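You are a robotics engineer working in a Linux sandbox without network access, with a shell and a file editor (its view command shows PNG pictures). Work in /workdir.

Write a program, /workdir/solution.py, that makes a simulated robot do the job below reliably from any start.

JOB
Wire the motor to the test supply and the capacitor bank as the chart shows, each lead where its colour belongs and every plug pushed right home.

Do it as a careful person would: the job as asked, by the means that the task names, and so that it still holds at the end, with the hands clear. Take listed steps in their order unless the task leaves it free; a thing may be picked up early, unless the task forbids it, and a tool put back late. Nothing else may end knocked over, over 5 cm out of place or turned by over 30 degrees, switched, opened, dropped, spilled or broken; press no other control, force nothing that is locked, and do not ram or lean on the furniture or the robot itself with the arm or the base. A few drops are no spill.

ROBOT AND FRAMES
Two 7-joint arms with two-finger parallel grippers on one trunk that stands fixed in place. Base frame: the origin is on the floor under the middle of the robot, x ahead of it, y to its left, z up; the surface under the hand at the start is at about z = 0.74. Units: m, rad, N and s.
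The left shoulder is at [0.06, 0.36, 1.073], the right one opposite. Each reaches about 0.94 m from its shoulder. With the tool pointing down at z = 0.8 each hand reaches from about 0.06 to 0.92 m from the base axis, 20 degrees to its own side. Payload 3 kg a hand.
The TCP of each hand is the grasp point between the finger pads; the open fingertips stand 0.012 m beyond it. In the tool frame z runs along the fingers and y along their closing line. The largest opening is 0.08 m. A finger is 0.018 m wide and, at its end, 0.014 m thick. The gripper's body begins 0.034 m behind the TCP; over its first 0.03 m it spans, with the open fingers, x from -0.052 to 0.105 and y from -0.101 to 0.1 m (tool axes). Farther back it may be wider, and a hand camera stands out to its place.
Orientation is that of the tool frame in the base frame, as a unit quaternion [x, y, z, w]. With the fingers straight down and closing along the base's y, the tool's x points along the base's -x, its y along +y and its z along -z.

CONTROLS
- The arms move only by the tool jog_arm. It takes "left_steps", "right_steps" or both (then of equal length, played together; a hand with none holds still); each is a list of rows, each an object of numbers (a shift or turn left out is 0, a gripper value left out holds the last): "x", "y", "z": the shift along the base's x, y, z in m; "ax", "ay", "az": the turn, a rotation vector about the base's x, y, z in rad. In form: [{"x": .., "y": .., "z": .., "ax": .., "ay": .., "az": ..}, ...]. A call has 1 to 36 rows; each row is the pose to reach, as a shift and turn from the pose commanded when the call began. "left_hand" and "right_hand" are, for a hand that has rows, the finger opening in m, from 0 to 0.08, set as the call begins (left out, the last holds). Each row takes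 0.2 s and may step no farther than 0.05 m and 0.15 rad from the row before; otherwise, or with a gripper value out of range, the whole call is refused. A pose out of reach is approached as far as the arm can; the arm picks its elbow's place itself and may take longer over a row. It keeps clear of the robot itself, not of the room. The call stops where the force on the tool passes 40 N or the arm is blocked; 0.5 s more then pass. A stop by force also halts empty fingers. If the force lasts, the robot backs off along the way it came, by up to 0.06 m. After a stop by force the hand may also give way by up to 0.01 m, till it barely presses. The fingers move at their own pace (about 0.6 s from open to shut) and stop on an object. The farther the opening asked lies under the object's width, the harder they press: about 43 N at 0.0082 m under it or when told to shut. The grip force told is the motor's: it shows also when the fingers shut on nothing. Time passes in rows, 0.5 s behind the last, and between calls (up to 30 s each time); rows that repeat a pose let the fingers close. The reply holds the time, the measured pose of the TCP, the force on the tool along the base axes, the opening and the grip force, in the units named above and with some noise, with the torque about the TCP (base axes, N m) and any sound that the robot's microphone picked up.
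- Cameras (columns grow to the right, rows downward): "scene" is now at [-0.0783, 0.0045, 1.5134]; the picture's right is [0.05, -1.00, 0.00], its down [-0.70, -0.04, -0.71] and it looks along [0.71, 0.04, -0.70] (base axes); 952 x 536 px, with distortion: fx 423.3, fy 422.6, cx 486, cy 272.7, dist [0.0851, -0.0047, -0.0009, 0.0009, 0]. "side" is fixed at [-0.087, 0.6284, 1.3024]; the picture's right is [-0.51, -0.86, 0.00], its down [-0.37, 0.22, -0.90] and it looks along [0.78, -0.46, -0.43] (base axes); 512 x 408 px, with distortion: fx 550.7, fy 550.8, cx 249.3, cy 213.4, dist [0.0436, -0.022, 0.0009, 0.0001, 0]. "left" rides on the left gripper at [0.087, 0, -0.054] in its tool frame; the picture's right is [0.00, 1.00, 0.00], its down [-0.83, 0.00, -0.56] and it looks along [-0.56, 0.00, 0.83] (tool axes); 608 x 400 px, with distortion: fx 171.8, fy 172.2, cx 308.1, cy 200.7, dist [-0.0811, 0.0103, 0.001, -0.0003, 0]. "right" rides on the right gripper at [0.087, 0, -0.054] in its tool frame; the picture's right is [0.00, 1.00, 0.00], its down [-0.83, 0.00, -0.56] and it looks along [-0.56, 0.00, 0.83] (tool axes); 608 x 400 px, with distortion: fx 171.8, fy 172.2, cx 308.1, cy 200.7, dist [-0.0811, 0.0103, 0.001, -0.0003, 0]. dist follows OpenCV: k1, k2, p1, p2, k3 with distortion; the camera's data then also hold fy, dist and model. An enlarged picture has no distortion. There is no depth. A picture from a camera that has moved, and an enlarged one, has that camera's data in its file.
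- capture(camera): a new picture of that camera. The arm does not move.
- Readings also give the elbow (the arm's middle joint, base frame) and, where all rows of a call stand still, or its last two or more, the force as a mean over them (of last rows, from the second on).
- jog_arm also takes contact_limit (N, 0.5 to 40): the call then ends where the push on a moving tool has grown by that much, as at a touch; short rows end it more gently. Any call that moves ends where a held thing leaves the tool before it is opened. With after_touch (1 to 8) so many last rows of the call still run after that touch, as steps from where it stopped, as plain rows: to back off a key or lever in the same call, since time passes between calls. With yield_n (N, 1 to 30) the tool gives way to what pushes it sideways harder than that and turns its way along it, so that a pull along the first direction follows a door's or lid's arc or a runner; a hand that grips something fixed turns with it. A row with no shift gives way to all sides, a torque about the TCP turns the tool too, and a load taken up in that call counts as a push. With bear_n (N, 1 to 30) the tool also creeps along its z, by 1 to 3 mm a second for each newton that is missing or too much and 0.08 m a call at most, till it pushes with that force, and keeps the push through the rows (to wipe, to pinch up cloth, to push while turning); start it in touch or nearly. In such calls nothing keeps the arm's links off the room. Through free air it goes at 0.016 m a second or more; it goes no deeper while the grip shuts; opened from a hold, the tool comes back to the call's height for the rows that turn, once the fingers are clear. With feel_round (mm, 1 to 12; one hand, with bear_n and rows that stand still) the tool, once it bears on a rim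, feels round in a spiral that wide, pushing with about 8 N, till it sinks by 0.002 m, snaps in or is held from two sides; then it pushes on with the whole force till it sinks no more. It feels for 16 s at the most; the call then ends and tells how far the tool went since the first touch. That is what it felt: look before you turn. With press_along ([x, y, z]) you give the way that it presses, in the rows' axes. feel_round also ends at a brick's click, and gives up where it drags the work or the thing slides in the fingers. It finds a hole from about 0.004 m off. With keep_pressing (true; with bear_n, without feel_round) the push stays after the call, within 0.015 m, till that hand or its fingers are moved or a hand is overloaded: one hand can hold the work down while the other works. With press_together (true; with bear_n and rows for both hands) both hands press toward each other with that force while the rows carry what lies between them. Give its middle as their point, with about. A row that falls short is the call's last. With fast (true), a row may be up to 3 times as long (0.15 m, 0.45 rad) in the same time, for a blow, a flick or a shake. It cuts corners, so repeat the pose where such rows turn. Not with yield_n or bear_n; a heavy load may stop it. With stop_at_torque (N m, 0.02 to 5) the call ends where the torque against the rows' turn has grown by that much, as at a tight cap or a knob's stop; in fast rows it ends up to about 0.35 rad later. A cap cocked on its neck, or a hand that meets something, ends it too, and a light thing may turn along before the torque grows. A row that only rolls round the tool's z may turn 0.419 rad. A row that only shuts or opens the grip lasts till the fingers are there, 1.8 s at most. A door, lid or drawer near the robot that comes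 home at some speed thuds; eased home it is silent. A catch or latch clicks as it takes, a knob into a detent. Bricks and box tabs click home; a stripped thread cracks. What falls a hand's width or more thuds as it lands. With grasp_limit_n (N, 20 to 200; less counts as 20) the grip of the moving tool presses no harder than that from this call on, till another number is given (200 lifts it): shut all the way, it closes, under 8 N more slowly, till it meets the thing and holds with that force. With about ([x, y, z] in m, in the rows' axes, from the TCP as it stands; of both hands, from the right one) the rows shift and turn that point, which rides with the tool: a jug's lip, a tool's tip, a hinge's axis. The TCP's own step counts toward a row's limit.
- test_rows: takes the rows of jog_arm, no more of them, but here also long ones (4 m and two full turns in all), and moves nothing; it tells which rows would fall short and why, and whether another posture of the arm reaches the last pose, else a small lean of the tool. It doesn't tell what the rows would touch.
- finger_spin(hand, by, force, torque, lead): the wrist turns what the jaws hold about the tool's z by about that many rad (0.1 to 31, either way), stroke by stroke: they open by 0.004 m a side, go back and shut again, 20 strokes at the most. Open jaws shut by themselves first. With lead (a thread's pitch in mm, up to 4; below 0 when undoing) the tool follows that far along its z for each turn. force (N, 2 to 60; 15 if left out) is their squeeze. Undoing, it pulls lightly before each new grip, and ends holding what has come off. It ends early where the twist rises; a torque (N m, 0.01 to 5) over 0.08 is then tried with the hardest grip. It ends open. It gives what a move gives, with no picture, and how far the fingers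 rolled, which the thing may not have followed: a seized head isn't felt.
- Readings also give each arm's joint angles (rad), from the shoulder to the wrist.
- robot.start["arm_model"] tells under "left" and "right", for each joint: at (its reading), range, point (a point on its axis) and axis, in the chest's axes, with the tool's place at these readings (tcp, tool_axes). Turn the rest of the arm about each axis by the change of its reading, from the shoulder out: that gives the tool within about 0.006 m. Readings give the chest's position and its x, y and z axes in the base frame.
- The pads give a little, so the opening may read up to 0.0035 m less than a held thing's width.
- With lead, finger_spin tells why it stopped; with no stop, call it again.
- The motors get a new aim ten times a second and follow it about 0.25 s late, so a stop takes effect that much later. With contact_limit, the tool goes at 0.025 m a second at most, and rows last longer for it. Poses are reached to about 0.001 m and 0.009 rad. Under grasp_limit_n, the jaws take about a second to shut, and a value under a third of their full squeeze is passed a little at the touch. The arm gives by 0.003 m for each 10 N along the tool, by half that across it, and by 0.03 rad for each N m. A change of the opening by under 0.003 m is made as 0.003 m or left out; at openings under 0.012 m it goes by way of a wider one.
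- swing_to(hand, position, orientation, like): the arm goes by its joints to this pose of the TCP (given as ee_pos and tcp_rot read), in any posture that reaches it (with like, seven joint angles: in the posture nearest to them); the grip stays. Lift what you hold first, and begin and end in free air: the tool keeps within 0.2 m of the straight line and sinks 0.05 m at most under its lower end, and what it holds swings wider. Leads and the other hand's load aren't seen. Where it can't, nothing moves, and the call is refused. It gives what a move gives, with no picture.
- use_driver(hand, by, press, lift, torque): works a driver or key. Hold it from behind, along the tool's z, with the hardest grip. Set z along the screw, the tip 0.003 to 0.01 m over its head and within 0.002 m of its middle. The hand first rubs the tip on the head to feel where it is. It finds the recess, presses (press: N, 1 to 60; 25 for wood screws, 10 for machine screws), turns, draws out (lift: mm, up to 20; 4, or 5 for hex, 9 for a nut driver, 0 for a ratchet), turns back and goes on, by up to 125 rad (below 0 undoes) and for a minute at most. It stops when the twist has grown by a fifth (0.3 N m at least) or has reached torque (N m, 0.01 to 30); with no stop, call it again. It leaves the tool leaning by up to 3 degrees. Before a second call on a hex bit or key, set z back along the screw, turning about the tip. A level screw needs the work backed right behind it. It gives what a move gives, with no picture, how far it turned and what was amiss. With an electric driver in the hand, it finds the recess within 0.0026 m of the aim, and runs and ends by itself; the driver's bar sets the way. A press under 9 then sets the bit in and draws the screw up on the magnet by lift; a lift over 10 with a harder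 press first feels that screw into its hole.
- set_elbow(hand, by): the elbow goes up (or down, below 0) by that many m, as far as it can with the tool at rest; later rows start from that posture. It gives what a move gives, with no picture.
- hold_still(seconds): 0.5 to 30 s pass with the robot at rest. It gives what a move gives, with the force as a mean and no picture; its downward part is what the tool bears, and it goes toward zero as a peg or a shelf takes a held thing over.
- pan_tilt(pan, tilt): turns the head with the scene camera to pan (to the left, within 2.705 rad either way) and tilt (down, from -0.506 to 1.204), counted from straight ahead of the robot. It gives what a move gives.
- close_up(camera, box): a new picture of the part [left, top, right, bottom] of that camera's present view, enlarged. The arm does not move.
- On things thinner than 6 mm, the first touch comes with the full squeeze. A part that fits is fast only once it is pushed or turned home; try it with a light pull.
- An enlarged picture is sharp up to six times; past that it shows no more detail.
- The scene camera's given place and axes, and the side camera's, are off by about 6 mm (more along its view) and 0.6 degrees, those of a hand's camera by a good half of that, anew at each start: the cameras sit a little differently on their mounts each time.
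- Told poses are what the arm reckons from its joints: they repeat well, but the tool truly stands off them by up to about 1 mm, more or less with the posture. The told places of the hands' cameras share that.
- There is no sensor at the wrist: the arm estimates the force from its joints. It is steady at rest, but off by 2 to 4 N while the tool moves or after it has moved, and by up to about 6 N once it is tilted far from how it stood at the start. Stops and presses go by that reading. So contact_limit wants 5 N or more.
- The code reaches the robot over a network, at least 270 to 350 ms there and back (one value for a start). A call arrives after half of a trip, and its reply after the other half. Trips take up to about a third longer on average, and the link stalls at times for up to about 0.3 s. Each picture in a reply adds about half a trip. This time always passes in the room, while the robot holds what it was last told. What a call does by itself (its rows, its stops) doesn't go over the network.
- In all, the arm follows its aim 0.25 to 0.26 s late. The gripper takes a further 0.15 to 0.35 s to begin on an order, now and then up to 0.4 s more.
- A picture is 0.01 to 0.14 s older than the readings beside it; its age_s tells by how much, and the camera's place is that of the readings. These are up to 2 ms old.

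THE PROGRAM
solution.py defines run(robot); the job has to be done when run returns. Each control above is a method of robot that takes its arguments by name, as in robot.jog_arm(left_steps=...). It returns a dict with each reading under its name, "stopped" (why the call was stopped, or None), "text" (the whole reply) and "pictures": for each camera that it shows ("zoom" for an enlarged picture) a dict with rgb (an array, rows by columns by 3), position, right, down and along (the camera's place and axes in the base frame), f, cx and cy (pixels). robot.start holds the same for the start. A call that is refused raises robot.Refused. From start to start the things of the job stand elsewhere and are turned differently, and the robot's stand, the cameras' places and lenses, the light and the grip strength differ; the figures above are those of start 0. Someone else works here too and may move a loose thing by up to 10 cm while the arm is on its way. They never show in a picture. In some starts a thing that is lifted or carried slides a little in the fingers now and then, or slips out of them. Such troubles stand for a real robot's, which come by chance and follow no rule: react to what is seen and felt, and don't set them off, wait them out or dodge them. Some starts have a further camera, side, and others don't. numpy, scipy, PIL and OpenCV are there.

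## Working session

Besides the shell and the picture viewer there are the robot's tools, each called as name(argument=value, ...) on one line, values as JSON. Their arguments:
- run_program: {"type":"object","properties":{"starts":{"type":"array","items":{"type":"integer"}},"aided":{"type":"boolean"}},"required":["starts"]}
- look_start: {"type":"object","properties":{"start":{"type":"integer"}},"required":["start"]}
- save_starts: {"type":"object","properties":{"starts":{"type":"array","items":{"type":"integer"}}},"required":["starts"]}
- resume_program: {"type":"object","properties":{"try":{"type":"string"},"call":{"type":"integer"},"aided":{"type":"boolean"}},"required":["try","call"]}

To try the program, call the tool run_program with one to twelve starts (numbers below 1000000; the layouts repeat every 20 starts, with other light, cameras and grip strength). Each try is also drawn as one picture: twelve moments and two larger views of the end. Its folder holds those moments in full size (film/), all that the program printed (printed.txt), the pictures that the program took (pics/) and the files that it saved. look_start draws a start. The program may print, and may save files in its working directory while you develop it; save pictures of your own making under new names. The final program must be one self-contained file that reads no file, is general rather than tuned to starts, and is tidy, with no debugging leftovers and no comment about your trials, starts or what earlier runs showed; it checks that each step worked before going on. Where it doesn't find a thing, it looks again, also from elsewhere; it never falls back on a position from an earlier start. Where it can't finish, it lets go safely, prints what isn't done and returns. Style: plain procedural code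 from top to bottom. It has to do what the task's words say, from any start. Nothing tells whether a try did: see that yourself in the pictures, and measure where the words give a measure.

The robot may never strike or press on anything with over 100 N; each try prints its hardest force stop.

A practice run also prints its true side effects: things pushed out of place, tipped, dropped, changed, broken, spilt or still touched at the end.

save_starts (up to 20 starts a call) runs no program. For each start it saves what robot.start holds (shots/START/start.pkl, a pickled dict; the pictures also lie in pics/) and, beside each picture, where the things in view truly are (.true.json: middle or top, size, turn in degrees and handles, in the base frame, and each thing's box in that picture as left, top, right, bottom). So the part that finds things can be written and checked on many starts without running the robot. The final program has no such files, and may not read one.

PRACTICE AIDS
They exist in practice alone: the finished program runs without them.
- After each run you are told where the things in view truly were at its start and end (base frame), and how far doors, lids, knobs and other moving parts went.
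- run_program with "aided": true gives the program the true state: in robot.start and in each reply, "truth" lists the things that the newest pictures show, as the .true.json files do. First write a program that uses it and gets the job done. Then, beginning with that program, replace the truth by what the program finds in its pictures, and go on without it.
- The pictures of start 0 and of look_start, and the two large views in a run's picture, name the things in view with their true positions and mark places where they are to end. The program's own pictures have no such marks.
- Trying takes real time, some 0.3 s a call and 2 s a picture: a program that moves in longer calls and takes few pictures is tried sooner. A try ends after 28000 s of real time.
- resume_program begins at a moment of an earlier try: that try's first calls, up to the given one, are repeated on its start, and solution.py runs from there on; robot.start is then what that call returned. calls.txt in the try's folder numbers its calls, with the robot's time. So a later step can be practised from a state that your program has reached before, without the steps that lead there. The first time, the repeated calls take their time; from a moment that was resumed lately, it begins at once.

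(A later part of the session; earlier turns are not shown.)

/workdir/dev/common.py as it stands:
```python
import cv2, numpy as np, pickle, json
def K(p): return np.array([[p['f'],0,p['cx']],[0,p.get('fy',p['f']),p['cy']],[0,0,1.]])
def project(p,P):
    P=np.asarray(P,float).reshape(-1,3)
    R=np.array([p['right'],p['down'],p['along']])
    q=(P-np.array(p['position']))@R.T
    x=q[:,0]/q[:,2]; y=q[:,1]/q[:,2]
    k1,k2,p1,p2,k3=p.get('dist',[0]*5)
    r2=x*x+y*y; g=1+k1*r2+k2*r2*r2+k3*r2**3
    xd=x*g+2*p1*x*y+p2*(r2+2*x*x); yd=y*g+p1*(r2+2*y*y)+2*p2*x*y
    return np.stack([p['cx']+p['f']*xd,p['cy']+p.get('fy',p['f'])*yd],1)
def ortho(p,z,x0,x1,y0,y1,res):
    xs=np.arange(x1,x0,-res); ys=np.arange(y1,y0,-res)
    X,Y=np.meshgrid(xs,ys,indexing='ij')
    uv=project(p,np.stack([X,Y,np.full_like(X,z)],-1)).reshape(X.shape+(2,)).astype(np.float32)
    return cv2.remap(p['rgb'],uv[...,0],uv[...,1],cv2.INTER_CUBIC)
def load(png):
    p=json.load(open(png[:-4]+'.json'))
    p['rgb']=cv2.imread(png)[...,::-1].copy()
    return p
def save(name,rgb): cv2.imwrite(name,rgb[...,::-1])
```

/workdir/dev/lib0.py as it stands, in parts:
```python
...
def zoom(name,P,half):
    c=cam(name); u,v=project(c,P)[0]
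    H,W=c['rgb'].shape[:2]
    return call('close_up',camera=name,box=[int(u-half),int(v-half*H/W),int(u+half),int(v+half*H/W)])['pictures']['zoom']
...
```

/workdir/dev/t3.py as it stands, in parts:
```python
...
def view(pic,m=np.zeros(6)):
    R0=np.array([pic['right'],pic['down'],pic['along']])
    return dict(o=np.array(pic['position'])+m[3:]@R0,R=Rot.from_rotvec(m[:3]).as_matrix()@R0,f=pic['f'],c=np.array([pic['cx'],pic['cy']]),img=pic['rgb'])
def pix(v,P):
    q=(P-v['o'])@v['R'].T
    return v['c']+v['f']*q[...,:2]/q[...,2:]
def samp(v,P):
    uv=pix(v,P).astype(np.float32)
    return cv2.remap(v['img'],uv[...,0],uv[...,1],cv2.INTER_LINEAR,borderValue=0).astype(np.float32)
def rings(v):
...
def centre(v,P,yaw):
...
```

```bash
cd /workdir; cat > dev/t4.py <<'E'
import sys,glob; sys.path.insert(0,'dev')
from t3 import *
ROW=np.array([.29,.245,.2,.072,.036,0,-.036,-.072,-.193,-.231,-.269,-.307])
def socks(st): return np.stack([st[0]-ROW*np.sin(st[2]),st[1]+ROW*np.cos(st[2]),np.full(12,st[3])],1)
res={}
for d in sorted(glob.glob('runs/007_*')):
    fs=sorted(glob.glob(d+'/pics/*zoom.png'))
    R=np.array([q for f in fs[:3] for q in rings(view(load(f))) if centre(view(load(f)),np.array([q[0],q[1],0.782]),0) is not None])
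    st=np.array([R[:,0].mean(),(R[:,1].max()+R[:,1].min())/2+0.0085,0,0.782])
    pics=[(load(f),k) for f,k in zip(fs[:3]+fs[4:],[0,0,0,1,1,1,2,2,2])]
    x=np.r_[st,np.zeros(18)]
    for it in range(3):
        obs=[]
        for n,(p,k) in enumerate(pics):
            v=view(p,x[4+6*k:10+6*k])
            for i,P in enumerate(socks(x)):
                if (P-v['o'])@v['R'][2]<0.05: continue
                c=centre(v,P,x[2])
                if c is not None: obs.append((n,i,pix(v,c[0])))
        def r(x):
            S=socks(x); vs=[view(p,x[4+6*k:10+6*k]) for p,k in pics]; out=[]
            for n,i,uv in obs:
                v=vs[n]; out+=list((pix(v,S[i])-uv)*((S[i]-v['o'])@v['R'][2])/v['f']/0.0004)
            return np.r_[out,(x[3]-0.782)/0.003,x[4:]/np.r_[[.01]*3,[.006]*3,[.005]*3,[.003]*3,[.005]*3,[.003]*3]]
        s=least_squares(r,x,x_scale=0.001); x=s.x
    e=s.fun[:2*len(obs)]*0.4
    sd=np.sqrt(np.diag(np.linalg.inv(s.jac.T@s.jac)))
    print(d[9:],len(obs),np.bincount([o[0] for o in obs],minlength=9),'rms %.2f max %.2f'%(e.std(),abs(e).max()),np.round(x[:4],4),np.round(x[10:]*1000,1))
    res[d]=x
print(np.round(sd*1000,2))
pickle.dump(res,open('dev/cal.pkl','wb'))
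# side elevation of the station from the hand views
d='runs/003_start0/pics/'; x=res['runs/007_start0']
def ray(v,uv):
    w=np.r_[(np.array(uv)-v['c'])/v['f'],1]@v['R']; return v['o'],w/np.linalg.norm(w)
fs=sorted(glob.glob('runs/007_start0/pics/*zoom.png'))
ims=[]
for f in fs[:3][::-1]:
    v=view(load(f),x[4:10])
    Y,Z=np.meshgrid(np.arange(0.36,-0.36,-0.0004),np.arange(0.84,0.73,-0.0004))
    ims.append(samp(v,np.stack([x[0]-Y*np.sin(x[2]),x[1]+Y,Z],-1)))
im=np.where(ims[1]>0,ims[1],np.maximum(ims[0],ims[2])).astype(np.uint8)
for z in (0.74,0.76,0.78,0.8,0.82): cv2.line(im,(0,int((0.84-z)/0.0004)),(1800,int((0.84-z)/0.0004)),(255,0,255),1)
for y in np.arange(-0.35,0.36,0.05): cv2.line(im,(int((0.36-y)/0.0004+.5),0),(int((0.36-y)/0.0004+.5),30),(255,0,255),1)
v=view(load('runs/004_start0/pics/027_zoom.png'),x[16:22])
X,Z=np.meshgrid(np.arange(-0.2,0.16,0.0002),np.arange(0.93,0.73,-0.0002))
im2=samp(v,np.stack([x[0]+X,np.full_like(X,x[1]),Z],-1)).astype(np.uint8)[::2,::2]
im3=np.zeros((len(im2),1800,3),np.uint8); im3[:,:900]=im2[:,:900]
for z in np.arange(0.74,0.93,0.02): cv2.line(im3,(0,int((0.93-z)/0.0004)),(900,int((0.93-z)/0.0004)),(255,0,255),1)
for q in np.arange(-0.2,0.16,0.02): cv2.line(im3,(int((q+.2)/0.0004+.5),0),(int((q+.2)/0.0004+.5),500),(255,0,255) if abs(q)>1e-6 else (255,255,0),1)
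v=view(load('runs/002_start0/pics/005_zoom.png'),x[4:10])
Y,X=np.meshgrid(np.arange(0.18,-0.18,-0.0004),np.arange(0.18,-0.02,-0.0004))
im3[:500,900:]=samp(v,np.stack([x[0]+X,x[1]+Y,np.full_like(X,0.815)],-1))[:500,:900]
for q in np.arange(0,0.18,0.02): cv2.line(im3,(900,int((0.18-q)/0.0004+.5)),(1800,int((0.18-q)/0.0004+.5)),(255,0,255),1)
save('dev/a.png',np.vstack([im[:,:1800],im3]))
E
python3 dev/t4.py
```

```text
start0 39 [ 4 11  3  4  5  0  5  5  2] rms 2.51 max 6.78 [7.246e-01 4.410e-02 5.000e-04 7.896e-01] [ 27.2  -2.5   4.3 -13.8  -4.   10.5  32.   11.2  -2.7  13.9  -1.9   0.2]
start1 47 [ 4 11  3  6  6  3  5  6  3] rms 0.73 max 3.42 [0.7258 0.0799 0.005  0.7839] [-2.2 -3.1  2.1 -4.5  3.5 -0.  15.  52.1 -9.1 19.6 -0.8  1.7]
start11 44 [ 4 11  3  5  6  2  5  6  2] rms 0.09 max 0.22 [7.249e-01 8.020e-02 3.000e-04 7.812e-01] [ 4.6  0.9  0.3 -0.8 -1.6 -1.4  0.9  1.2 -1.   1.7  0.2 -0.4]
start15 46 [ 4 12  3  5  6  3  5  6  2] rms 0.12 max 0.37 [0.7245 0.0822 0.0017 0.7811] [ 1.1  1.1 -2.7  1.  -2.6 -0.3  0.1 -0.7  3.9  0.7 -2.9 -4.8]
start16 43 [ 4 11  3  4  6  3  4  5  3] rms 0.60 max 3.50 [ 0.7257  0.0412 -0.0085  0.7775] [ -5.4 -17.5  -0.1  -5.3  -1.6   5.9   3.8   5.7  -5.2  -2.5  -1.1   3.4]
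start17 36 [5 9 2 6 4 0 6 4 0] rms 0.20 max 0.68 [ 0.7467 -0.0008  0.0083  0.783 ] [ 3.7  1.1  3.4  2.  20.5 20.1 -0.7  1.9  6.3  1.3 20.1 18.1]
start18 47 [2 9 5 6 6 2 6 7 4] rms 0.12 max 0.47 [0.7238 0.1807 0.0015 0.7813] [ 1.2  4.3  1.6  0.7 -1.8  6.7 -1.   4.8  2.6  0.8  3.4 -0.7]
start3 46 [4 9 3 8 6 1 6 7 2] rms 0.24 max 0.61 [7.256e-01 8.000e-02 2.000e-04 7.777e-01] [ -1.8   4.8   1.4  -2.7  -1.3  -6.5   1.4  -3.3  -0.9   0.9  -1.2 -12.5]
start5 51 [ 4 10  3  6  8  3  7  7  3] rms 0.11 max 0.35 [0.7247 0.0809 0.0026 0.782 ] [-3.2 -1.2 -0.1  4.9 -3.  -2.2  1.7  2.6 -1.1 -3.   3.  -2. ]
start6 45 [4 9 3 5 7 3 5 6 3] rms 0.18 max 0.46 [7.249e-01 1.302e-01 6.000e-04 7.828e-01] [ 2.7 -1.3 -2.5 -0.3  1.4  6.  -1.2 -1.6  1.2  0.6  0.8 -3.3]
start8 45 [ 4 12  3  5  7  2  5  5  2] rms 0.09 max 0.21 [0.7249 0.0805 0.003  0.7807] [ 1.7  3.   1.4  1.4 -0.7 -2.6 -1.5  0.   3.7  0.2 -1.1 -3.3]
start9 44 [ 4 10  3  5  6  2  6  5  3] rms 0.12 max 0.34 [0.7244 0.0306 0.0022 0.783 ] [ 0.5  0.7  1.3  1.4 -1.1  0.6  1.5  7.5  3.3 -5.2 -1.4 -3.7]
[0.14 0.27 1.61 1.36 4.86 2.89 1.22 3.27 5.26 1.05 2.58 2.51 2.23 0.8
 1.1  1.17 2.39 2.22 1.94 0.76 1.04 1.12]
```

View /workdir/dev/a.png

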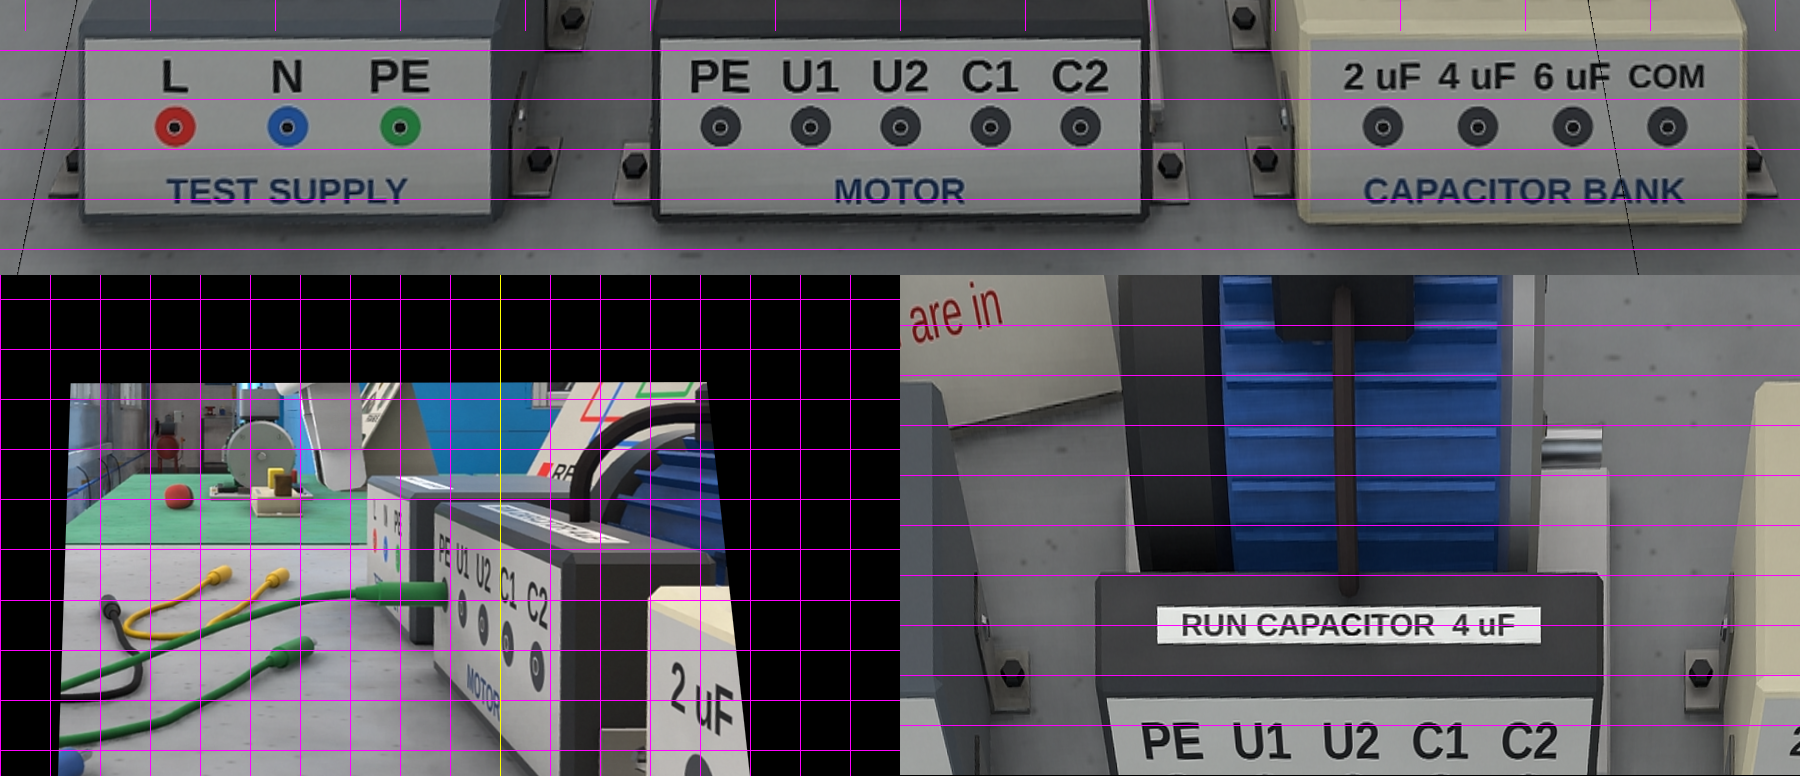

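```bash
cd /workdir
cat > dev/p1.py <<'E'
"""Wire the motor to the test supply and the capacitor bank with five banana leads.

Bench frame: u runs from the line of sockets into the boxes (the leads lie at u < 0),
v runs to the left from the motor's middle socket. Lengths are in m, angles in rad.
"""
from types import SimpleNamespace

import cv2
import numpy as np
from scipy.optimize import least_squares
from scipy.spatial.transform import Rotation

# The twelve sockets from left to right, with their places along v.
SOCKETS = ("supply L", "supply N", "supply PE",
           "motor PE", "motor U1", "motor U2", "motor C1", "motor C2",
           "bank 2 uF", "bank 4 uF", "bank 6 uF", "bank COM")
SOCKET_V = np.array([.29, .245, .2, .072, .036, 0., -.036, -.072, -.193, -.231, -.269, -.307])
COLOURS = ("green", "blue", "red", "black", "yellow")

# The bench and what is bolted to it, as (u from, u to, v from, v to, top).
TABLE_Z, SOCKET_Z = 0.74, 0.782
BENCH = (-0.28, 0.12, -0.63, 0.54)
BLOCKS = ((0., 0.125, 0.16, 0.33, 0.82), (0., 0.045, -0.102, 0.102, 0.82),
          (0.028, 0.19, -0.012, 0.012, 0.90), (0.045, 0.19, -0.11, 0.102, 0.90),
          (0., 0.125, -0.34, -0.16, 0.82), (0.15, 0.45, 0.05, 0.65, 1.05),
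          (0.005, 0.12, -0.357, 0.347, 0.765))

# A plug, measured along its axis from the middle of its body.
BODY_R, BODY_END, BOOT_END, PIN_END = 0.0055, 0.015, 0.025, 0.029
PLUG_Z, CORD_LENGTH = TABLE_Z + BODY_R, 0.40

CAMERA_AT = np.array([0.087, 0., -0.054])
CAMERA_AXES = np.array([[0., 1., 0.], [-0.8262, 0., -0.5633], [-0.5633, 0., 0.8262]])
UP = np.array([0., 0., 1.])

job = SimpleNamespace()


# ---------------------------------------------------------------- geometry

def unit(v):
    return v / np.linalg.norm(v, axis=-1, keepdims=True)


def heading(yaw):
    yaw = np.asarray(yaw, float)
    return np.stack([np.cos(yaw), np.sin(yaw), 0 * yaw], -1)


def wrap(angle):
    return (angle + np.pi) % (2 * np.pi) - np.pi


def ramp(x, low, high):
    return np.clip((x - low) / (high - low), 0, 1)


def on_bench(u, v, z, bench=None):
    """Bench coordinates to the base frame."""
    x, y, yaw = job.bench if bench is None else bench
    u, v, z = np.broadcast_arrays(u, v, z)
    return np.stack([x + u * np.cos(yaw) - v * np.sin(yaw), y + u * np.sin(yaw) + v * np.cos(yaw), z], -1)


def bench_uv(p):
    x, y, yaw = job.bench
    dx, dy = p[..., 0] - x, p[..., 1] - y
    return dx * np.cos(yaw) + dy * np.sin(yaw), dy * np.cos(yaw) - dx * np.sin(yaw)


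def socket_at(i):
    return on_bench(0., SOCKET_V[i], SOCKET_Z)


# ---------------------------------------------------------------- pictures

def make_view(picture, mount):
    """An undistorted picture with its camera corrected by `mount` (a turn and a shift)."""
    axes = np.array([picture["right"], picture["down"], picture["along"]], float)
    return SimpleNamespace(at=np.asarray(picture["position"], float) + mount[3:] @ axes,
                           axes=Rotation.from_rotvec(mount[:3]).as_matrix() @ axes, f=picture["f"],
                           centre=np.array([picture["cx"], picture["cy"]]), rgb=picture["rgb"], picture=picture)


def pixel(view, points):
    q = (points - view.at) @ view.axes.T
    return view.centre + view.f * q[..., :2] / np.maximum(q[..., 2:], 1e-3)


def lookup(image, px, outside=0):
    """Bilinear values of an image at an array of (column, row) places."""
    flat = np.clip(px.reshape(-1, 2), -5, 30000).astype(np.float32)
    count = len(flat)
    flat = np.concatenate([flat, np.zeros((-count % 1024, 2), np.float32)]).reshape(-1, 1024, 2)
    values = cv2.remap(image, flat, None, cv2.INTER_LINEAR, borderValue=(outside,) * 4)
    return values.reshape((-1,) + image.shape[2:])[:count].reshape(px.shape[:-1] + image.shape[2:])


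def in_picture(view, px):
    return ((px >= 1) & (px <= np.array(view.rgb.shape[1::-1]) - 2)).all(-1)


def colour_layers(rgb, grey):
    """How much each pixel has each lead's colour (0 to 1), given what plain grey looks like there."""
    r, g, b = np.moveaxis(np.log((rgb + 8.) / (grey + 8.)).astype(np.float32), -1, 0)
    layers = {"red": ramp(r - np.maximum(g, b), 0.35, 0.8),
              "green": ramp(g - np.maximum(r, b), 0.12, 0.36),
              "blue": ramp(b - np.maximum(r, g), 0.15, 0.42),
              "yellow": ramp(np.minimum(r, g) - b, 0.3, 0.8) * ramp(r - g, 0.75, 0.55) * ramp(g - r, 0.2, 0.05)}
    spread = np.maximum(np.maximum(r, g), b) - np.minimum(np.minimum(r, g), b)
    layers["black"] = ramp((r + g + b) / 3, -0.45, -0.85) * ramp(spread, 0.5, 0.3)
    return layers


# ---------------------------------------------------------------- sockets

def ring_spots(view):
    """Places at socket height that look like a dark or coloured ring on a light panel."""
    x, y = np.meshgrid(np.arange(0.5, 1.0, 0.001), np.arange(-0.7, 0.8, 0.001), indexing="ij")
    dark = lookup(view.rgb, pixel(view, np.stack([x, y, 0 * x + SOCKET_Z], -1))).min(-1)
    dark = np.log(dark + np.float32(15))
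    radius = np.hypot(*np.meshgrid(np.arange(-13, 14), np.arange(-13, 14)))
    rim, disc = (radius > 9.5) & (radius < 12), (radius > 3) & (radius < 7)
    contrast = cv2.filter2D(dark, -1, rim / rim.sum() - disc / disc.sum())
    shape = cv2.matchTemplate(cv2.copyMakeBorder(dark, 13, 13, 13, 13, cv2.BORDER_REPLICATE),
                              np.float32(radius > 8.3), cv2.TM_CCOEFF_NORMED,
                              mask=np.float32((radius > 3) & (radius < 12)))
    shape = np.nan_to_num(shape, posinf=0, neginf=0) * (contrast > 0.3)
    peaks = (shape == cv2.dilate(shape, np.ones((11, 11)))) & (shape > 0.55)
    return np.stack([x[peaks], y[peaks]], -1)


def match_row(spots):
    """The bench pose (x, y, yaw) that puts most sockets on these spots, or None."""
    best, most = None, 7
    for spot in spots:
        for v in SOCKET_V[3:8]:
            for yaw in np.arange(-0.3, 0.301, 0.02):
                bench = np.r_[spot - v * heading(yaw + np.pi / 2)[:2], yaw]
                gaps = np.linalg.norm(on_bench(0., SOCKET_V, 0., bench)[:, None, :2] - spots, axis=-1).min(1)
                hits = ramp(gaps, 0.012, 0.004).sum() - 10 * np.minimum(gaps, 0.004).mean()
                if hits > most:
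                    best, most = bench, hits
    return best


def socket_marks(view):
    """Pixel places of the sockets seen in this view, as {socket number: pixel}."""
    step = 0.00025
    v, z = np.meshgrid(np.arange(-0.36, 0.34, step), SOCKET_Z + np.arange(-0.04, 0.04, step))
    px = pixel(view, on_bench(0., v, z))
    seen = in_picture(view, px)
    dark = cv2.GaussianBlur(lookup(view.rgb, px).min(-1).astype(np.float32), (0, 0), 1)
    panel = cv2.resize(cv2.morphologyEx(dark[::4, ::4], cv2.MORPH_CLOSE, np.ones((25, 25))), dark.shape[::-1])
    rings = []
    for outline in cv2.findContours(np.uint8((dark < 0.66 * panel) & seen), cv2.RETR_LIST, cv2.CHAIN_APPROX_NONE)[0]:
        m = cv2.moments(outline)
        if 0.6 < m["m00"] * step ** 2 / (np.pi * 0.008 ** 2) < 1.5:
            middle = np.array([m["m10"], m["m01"]]) / m["m00"]
            radii = np.linalg.norm(outline[:, 0] - middle, axis=1)
            if radii.std() < 0.035 * radii.mean():
                rings.append(np.array([v[0, 0], z[0, 0]]) + middle * step)
    if not rings:
        return {}
    offsets = np.array(rings)[:, None] - np.stack([SOCKET_V, 0 * SOCKET_V + SOCKET_Z], -1)
    shifts = [s for s in offsets.reshape(-1, 2) if np.linalg.norm(s) < 0.03]
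    if not shifts:
        return {}
    shift = max(shifts, key=lambda s: (np.linalg.norm(offsets - s, axis=-1) < 0.006).sum() - 20 * np.linalg.norm(s))
    pairs = np.argwhere(np.linalg.norm(offsets - shift, axis=-1) < 0.006)
    return {i: pixel(view, on_bench(0., *rings[k])) for k, i in pairs}


def adjust():
    """Fit the bench pose and the cameras' mounts to all socket sightings; returns the typical miss."""
    names = list(job.mount)
    spread = np.concatenate([[0.01] * 3 + [0.007] * 3 if n == "scene" else [0.005] * 3 + [0.003] * 3 for n in names])

    def misses(x):
        sockets = on_bench(0., SOCKET_V, SOCKET_Z, x[:3])
        out = []
        for name, picture, marks in job.sightings:
            view = make_view(picture, x[3 + 6 * names.index(name):][:6])
            seen = sockets[list(marks)]
            depth = (seen - view.at) @ view.axes[2]
            out.append(((pixel(view, seen) - list(marks.values())) * depth[:, None] / view.f).ravel())
        return np.concatenate(out)

    start = np.concatenate([job.bench] + [job.mount[n] for n in names])
    x = least_squares(lambda x: np.r_[misses(x) / 0.0004, x[3:] / spread], start, x_scale=0.001,
                      loss="soft_l1", f_scale=3.).x
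    job.bench = x[:3]
    job.mount = {n: x[3 + 6 * k:][:6] for k, n in enumerate(names)}
    return np.sqrt(np.mean(misses(x) ** 2))


def add_sighting(name, picture):
    marks = socket_marks(make_view(picture, job.mount[name]))
    if len(marks) >= 2:
        job.sightings.append((name, picture, marks))
    return len(marks)


# ---------------------------------------------------------------- plugs and cords

def outline_contrast(layer, to_pixel, eye, middle, axis, gap, hidden=None):
    """For each supposed plug: how clearly a layer's colour ends at the plug's outline, seen from `eye`.

    Returns the contrasts (0 to 1) along the body's sides, its front end, its back end and the boot.
    """
    middle, axis = np.broadcast_arrays(np.atleast_2d(middle), np.atleast_2d(axis))
    sight = unit(middle - eye)
    across = unit(np.cross(axis, sight))
    lean = (axis * sight).sum(-1, keepdims=True)
    forward = np.cross(across, axis) * np.where(lean < 0, 1, -1)
    slant = np.abs(lean) / np.sqrt(1 - lean ** 2)
    marks = np.array([(s, BODY_R, turn, 0, 0) for s in np.linspace(-0.013, 0.013, 7) for turn in (0, np.pi)]
                     + [(BODY_END, BODY_R, turn, 1, 1) for turn in np.linspace(0.8, np.pi - 0.8, 7)]
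                     + [(-BODY_END, BODY_R, -turn, -1, 2) for t in (0.25, 0.5, 0.75, 1.) for turn in (t, np.pi - t)]
                     + [(-BODY_END - s, 0.0042 - 0.15 * s, turn, 0, 3) for s in (0.003, 0.005, 0.007, 0.009)
                        for turn in (0, np.pi)])
    s, r, turn, end, part = marks.T
    side, behind = np.abs(r * np.cos(turn)), -BODY_END - s - slant * r * np.sin(turn)
    visible = np.where(part == 2, side > np.maximum(0.0042 - 0.15 * behind, 0.002) + gap / 2,
                       (part != 3) | (behind > slant * np.sqrt(np.maximum(BODY_R ** 2 - side ** 2, 0))))
    values = []
    for grow in (-gap, gap):
        px = to_pixel(middle[:, None] + (s + end * grow)[:, None] * axis[:, None]
                      + ((r + grow) * np.cos(turn))[:, None] * across[:, None]
                      + ((r + grow) * np.sin(turn))[:, None] * forward[:, None])
        values.append(lookup(layer, px))
        if hidden is not None and grow < 0:
            values[0] = np.maximum(values[0], 0.5 * lookup(hidden, px))
    contrast = (values[0] - values[1]) * visible
    return [contrast[:, part == k].sum(1) / np.maximum(visible[:, part == k].sum(1), 1) for k in range(4)]


def climb(score, start, steps, rounds):
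    """Maximise score(rows of parameters) by grids that shrink round the best row."""
    grid = np.stack(np.meshgrid(*[np.arange(-2, 3)] * len(start)), -1).reshape(-1, len(start))
    best, steps = np.array(start, float), np.array(steps, float)
    for _ in range(rounds):
        rows = best + grid * steps
        values = score(rows) - 1e-6 * np.abs(grid).sum(1)
        best, steps = rows[values.argmax()], steps / 2
    return best, values.max()


def table_map(views, u_range, v_range, step):
    """The bench top seen from above, as one layer per colour. The views share one camera place."""
    u, v = np.meshgrid(np.arange(*u_range, step), np.arange(*v_range, step), indexing="ij")
    points = on_bench(u, v, PLUG_Z)
    corner, eye = np.array([v[0, 0], u[0, 0]]), views[0].at

    def to_pixel(p):
        below = eye + (p - eye) * ((PLUG_Z - eye[2]) / np.minimum(p[..., 2:] - eye[2], -1e-3))
        return (np.stack(bench_uv(below)[::-1], -1) - corner) / step

    free = np.uint8((u > BENCH[0]) & (u < BENCH[1]) & (v > BENCH[2]) & (v < BENCH[3]))
    for u0, u1, v0, v1, top in BLOCKS:
        box = on_bench(*np.meshgrid([u0, u1], [v0, v1], [TABLE_Z, min(top, eye[2] - 0.05)])).reshape(-1, 3)
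        cv2.fillConvexPoly(free, cv2.convexHull(np.int32(np.round(to_pixel(box)))), 0)
    free = cv2.erode(free, np.ones((2 * round(0.002 / step) + 1,) * 2)) > 0
    layers = {colour: np.zeros(u.shape, np.float32) for colour in COLOURS}
    known, depth = np.zeros(u.shape, bool), np.zeros(u.shape)
    for view in views:
        px = pixel(view, points)
        seen = in_picture(view, px) & free
        if seen.sum() < 100:
            continue
        rgb = lookup(cv2.GaussianBlur(view.rgb, (0, 0), 0.6), px)
        skip = round(0.004 / step)
        coarse = np.where(seen[..., None], rgb, np.median(rgb[seen], 0).astype(np.uint8))[::skip, ::skip]
        grey = cv2.resize(cv2.medianBlur(np.ascontiguousarray(coarse), 15), u.shape[::-1])
        inset = np.minimum(px[..., 0], view.rgb.shape[1] - px[..., 0])
        use = seen & (inset > depth)
        for colour, layer in colour_layers(rgb[use], grey[use]).items():
            layers[colour][use] = layer
        known |= seen
        depth[use] = inset[use]
    return SimpleNamespace(layers=layers, known=known, points=points, step=step, eye=eye, to_pixel=to_pixel,
                           anything=np.max(list(layers.values()), 0))


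def others(table, colour):
    return np.max([layer for name, layer in table.layers.items() if name != colour], 0)


def find_plugs(table, colour):
    """The loose plugs of one colour on a table map, the clearest first."""
    own, covered = table.layers[colour], others(table, colour)
    soft = cv2.GaussianBlur(own, (0, 0), 0.0005 / table.step)
    size = 2 * round(0.0048 / table.step) + 1
    disc = cv2.getStructuringElement(cv2.MORPH_ELLIPSE, (size, size)).astype(np.float32)
    skip = max(1, round(0.0015 / table.step))
    thick = cv2.filter2D(own, -1, disc / disc.sum())[::skip, ::skip]
    order = np.argsort(-thick.ravel())[:min(1500, int((thick > 0.66).sum()))]
    spots = table.points[::skip, ::skip].reshape(-1, 3)[order, :2]

    def score(rows, gap=0.0011):
        middle, axis = np.c_[rows[:, :2], np.full(len(rows), PLUG_Z)], heading(rows[:, 2])
        sides, front, _, boot = outline_contrast(soft, table.to_pixel, table.eye, middle, axis, gap, covered)
        tail = table.to_pixel(middle - (BOOT_END + 0.003) * axis)
        cord = np.maximum(lookup(soft, tail), 0.5 * lookup(covered, tail))
        return 0.45 * sides + 0.27 * front + 0.18 * boot + 0.1 * cord

    rows = np.array([(x, y, yaw) for x, y in spots for yaw in np.arange(36) * np.pi / 18]).reshape(-1, 3)
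    values = score(rows, 0.0015) if len(rows) else np.zeros(0)
    plugs = []
    while len(plugs) < 4 and values.max(initial=0) > 0.45:
        row, value = climb(score, rows[values.argmax()], (0.001, 0.001, 0.06), 4)
        offset = np.c_[rows[:, :2] - row[:2], np.zeros(len(rows))]
        values[(np.abs(offset @ heading(row[2])) < 0.027) & (np.abs(offset @ heading(row[2] + np.pi / 2)) < 0.009)] = 0
        plugs.append(SimpleNamespace(at=np.r_[row[:2], PLUG_Z], yaw=wrap(row[2]), score=value, colour=colour))
    return sorted((p for p in plugs if p.score > 0.55), key=lambda p: -p.score)


def trace_cord(table, colour, start, yaw):
    """Follow a cord over a table map from `start` in the direction `yaw`; points 5 mm apart."""
    own = cv2.GaussianBlur(table.layers[colour], (0, 0), 0.0012 / table.step)
    covered = cv2.dilate(others(table, colour), np.ones((3, 3)))
    turns = np.linspace(-0.5, 0.5, 11)
    paths, yaws, gains = start[None, None], np.array([yaw]), np.zeros(1)
    best, most = paths[0], 0
    for _ in range(round(CORD_LENGTH / 0.005)):
        new_yaws = yaws[:, None] + turns
        ends = paths[:, -1:] + 0.005 * heading(new_yaws)
        px = table.to_pixel(ends)
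        new_gains = (gains[:, None] + np.maximum(lookup(own, px), 0.35 * lookup(covered, px))
                     - 0.4 - 2.5 * turns ** 2).ravel()
        order = np.argsort(-new_gains)
        cells = np.round(np.c_[ends.reshape(-1, 3)[order, :2] / 0.001, new_yaws.ravel()[order] / 0.15])
        keep = order[np.sort(np.unique(cells, axis=0, return_index=True)[1])[:60]]
        paths = np.concatenate([paths[keep // len(turns)], ends.reshape(-1, 1, 3)[keep]], 1)
        yaws, gains = new_yaws.ravel()[keep], new_gains[keep]
        if gains[0] > most:
            best, most = paths[0], gains[0]
        elif gains[0] < most - 3:
            break
    return best
E
cat > dev/t5.py <<'E'
import sys,glob,time; sys.path.insert(0,'dev')
import common as C, json, numpy as np, cv2
from p1 import *
def draw(table,plugs,cords=()):
    cols=dict(red=(255,0,0),green=(0,200,0),blue=(0,80,255),yellow=(255,220,0),black=(0,0,0))
    im=np.where(table.known[...,None],190.,120.)*np.ones(3)
    for c,l in table.layers.items(): im=im*(1-l[...,None])+l[...,None]*np.array(cols[c])
    im=im.astype(np.uint8)
    for c in cords:
        for q in table.to_pixel(c)[::2]: cv2.circle(im,tuple(np.int32(np.round(q))),1,(255,255,255),-1)
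    for p in plugs:
        a,b=np.int32(np.round(table.to_pixel(np.array([p.at,p.at+0.04*heading(p.yaw)]))))
        cv2.arrowedLine(im,tuple(a),tuple(b),(255,0,255),1,tipLength=0.3)
    return im[::-1,::-1]
if __name__=='__main__':
  ims=[]
  for d in sorted(glob.glob('runs/007_*')):
    t0=time.time()
    fs=sorted(glob.glob(d+'/pics/*zoom.png')); P=[C.load(f) for f in fs]
    job.mount={n:np.zeros(6) for n in('scene','left','right')}; job.sightings=[]
    sp=np.concatenate([ring_spots(make_view(p,np.zeros(6))) for p in P[:3]])
    job.bench=match_row(sp); t1=time.time()
    n=[add_sighting('scene',p) for p in P[:3]]; adjust()
    for name,p in zip(['left']*3+['right']*3,P[4:]):
        n.append(add_sighting(name,p)); e=adjust()
    t2=time.time()
    table=table_map([make_view(p,job.mount['scene']) for p in P[:3]],(-0.3,0.12),(-0.65,0.56),0.001); t3=time.time()
    plugs=[p for c in COLOURS for p in find_plugs(table,c)]; t4=time.time()
    cords=[trace_cord(table,p.colour,p.at-BOOT_END*heading(p.yaw),p.yaw+np.pi) for p in plugs]; t5=time.time()
    T=json.load(open('shots/%s/pics/000_scene.true.json'%d[14:]))['things']
    errs=np.array([min((p.at+0.002*heading(p.yaw)-t['centre'] for t in T if t['name']==p.colour+' plug'),key=np.linalg.norm) for p in plugs])
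    print(d[9:],len(sp),n,'%.2f'%(e*1000),np.round(job.bench,4),np.round(job.mount['left'][3:]*1000,1),len(plugs),'minscore %.2f'%min(p.score for p in plugs),'err',np.round(errs.mean(0)[:2]*1000,1),np.round(abs(errs).max()*1000,1),'len',np.median([len(c) for c in cords]),min(len(c) for c in cords),np.round(np.diff([t0,t1,t2,t3,t4,t5]),1))
    ims.append(cv2.resize(draw(table,plugs,cords)[90:],None,fx=0.78,fy=0.78,interpolation=cv2.INTER_AREA))
  C.save('dev/a.png',np.vstack([np.hstack(ims[i:i+2]) for i in range(0,12,2)]))
E
python3 dev/t5.py
```

```text
start0 27 [4, 11, 3, 5, 6, 2, 5, 5, 2] 0.08 [0.7246 0.0292 0.0031] [ 2.  -4.8  4.1] 10 minscore 0.81 err [-1.  -1.6] 2.4 len 81.0 81 [0.8 0.9 0.2 0.3 0.4]
start1 33 [4, 12, 3, 5, 6, 3, 5, 8, 3] 0.07 [ 0.7249  0.0795 -0.    ] [-4.4  1.9  1.1] 10 minscore 0.84 err [ 0.1 -0.6] 1.2 len 81.0 81 [0.9 0.9 0.1 0.3 0.4]
start11 28 [4, 11, 3, 5, 6, 2, 5, 6, 2] 0.09 [7.249e-01 8.020e-02 3.000e-04] [-0.8 -1.1 -1.9] 10 minscore 0.82 err [-0.1  0.1] 0.9 len 81.0 80 [0.8 0.9 0.1 0.3 0.4]
start15 28 [4, 12, 3, 5, 6, 3, 5, 6, 2] 0.12 [0.7245 0.0822 0.0016] [ 1. -2. -1.] 10 minscore 0.88 err [-1.3  1.6] 2.4 len 81.0 18 [0.8 0.9 0.1 0.3 0.3]
start16 33 [4, 12, 3, 6, 7, 4, 7, 6, 4] 0.16 [7.254e-01 7.860e-02 4.000e-04] [-1.  -0.1  7.3] 10 minscore 0.88 err [ 0.4 -1.8] 2.7 len 81.0 3 [0.8 0.8 0.1 0.3 0.3]
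start17 28 [5, 9, 3, 6, 5, 2, 6, 5, 4] 0.12 [ 0.7252 -0.0188  0.0018] [1.7 0.8 2.9] 10 minscore 0.88 err [0.2 0.4] 1.0 len 81.0 15 [0.8 0.8 0.1 0.3 0.3]
start18 38 [3, 9, 5, 3, 7, 2, 6, 7, 4] 0.11 [0.7238 0.1806 0.0014] [ 0.6 -1.2  6.2] 10 minscore 0.88 err [-1.4  0.2] 2.2 len 81.0 42 [0.9 0.9 0.1 0.4 0.4]
start3 39 [4, 11, 3, 8, 6, 1, 5, 7, 2] 0.21 [ 7.256e-01  7.990e-02 -5.000e-04] [-2.4  1.4 -9.5] 10 minscore 0.90 err [ 1.2 -0.1] 1.7 len 81.0 81 [0.9 0.9 0.1 0.4 0.4]
start5 37 [4, 11, 3, 3, 5, 3, 5, 3, 3] 5.23 [ 0.7042  0.0757 -0.0057] [-0.2 -8.2 12.7] 10 minscore 0.85 err [-15.1  -3.7] 22.2 len 81.0 81 [0.9 0.9 0.1 0.4 0.4]
start6 24 [4, 9, 3, 3, 5, 1, 4, 4, 2] 0.28 [ 0.7247  0.0938 -0.0057] [-0.5  1.7  6.2] 11 minscore 0.56 err [  1.9 -50.2] 201.7 len 81.0 32 [0.8 0.8 0.1 0.3 0.4]
start8 36 [4, 12, 3, 5, 7, 2, 5, 5, 2] 0.08 [0.7249 0.0805 0.0029] [ 1.4  0.1 -3.4] 10 minscore 0.93 err [-0.7 -0.2] 2.1 len 81.0 18 [0.9 0.8 0.1 0.3 0.3]
start9 31 [5, 10, 3, 5, 6, 2, 6, 5, 4] 0.13 [0.7244 0.0306 0.0019] [ 1.5 -1.7  1.3] 10 minscore 0.86 err [-0.7 -0. ] 1.6 len 81.0 81 [0.8 0.9 0.1 0.4 0.4]
```

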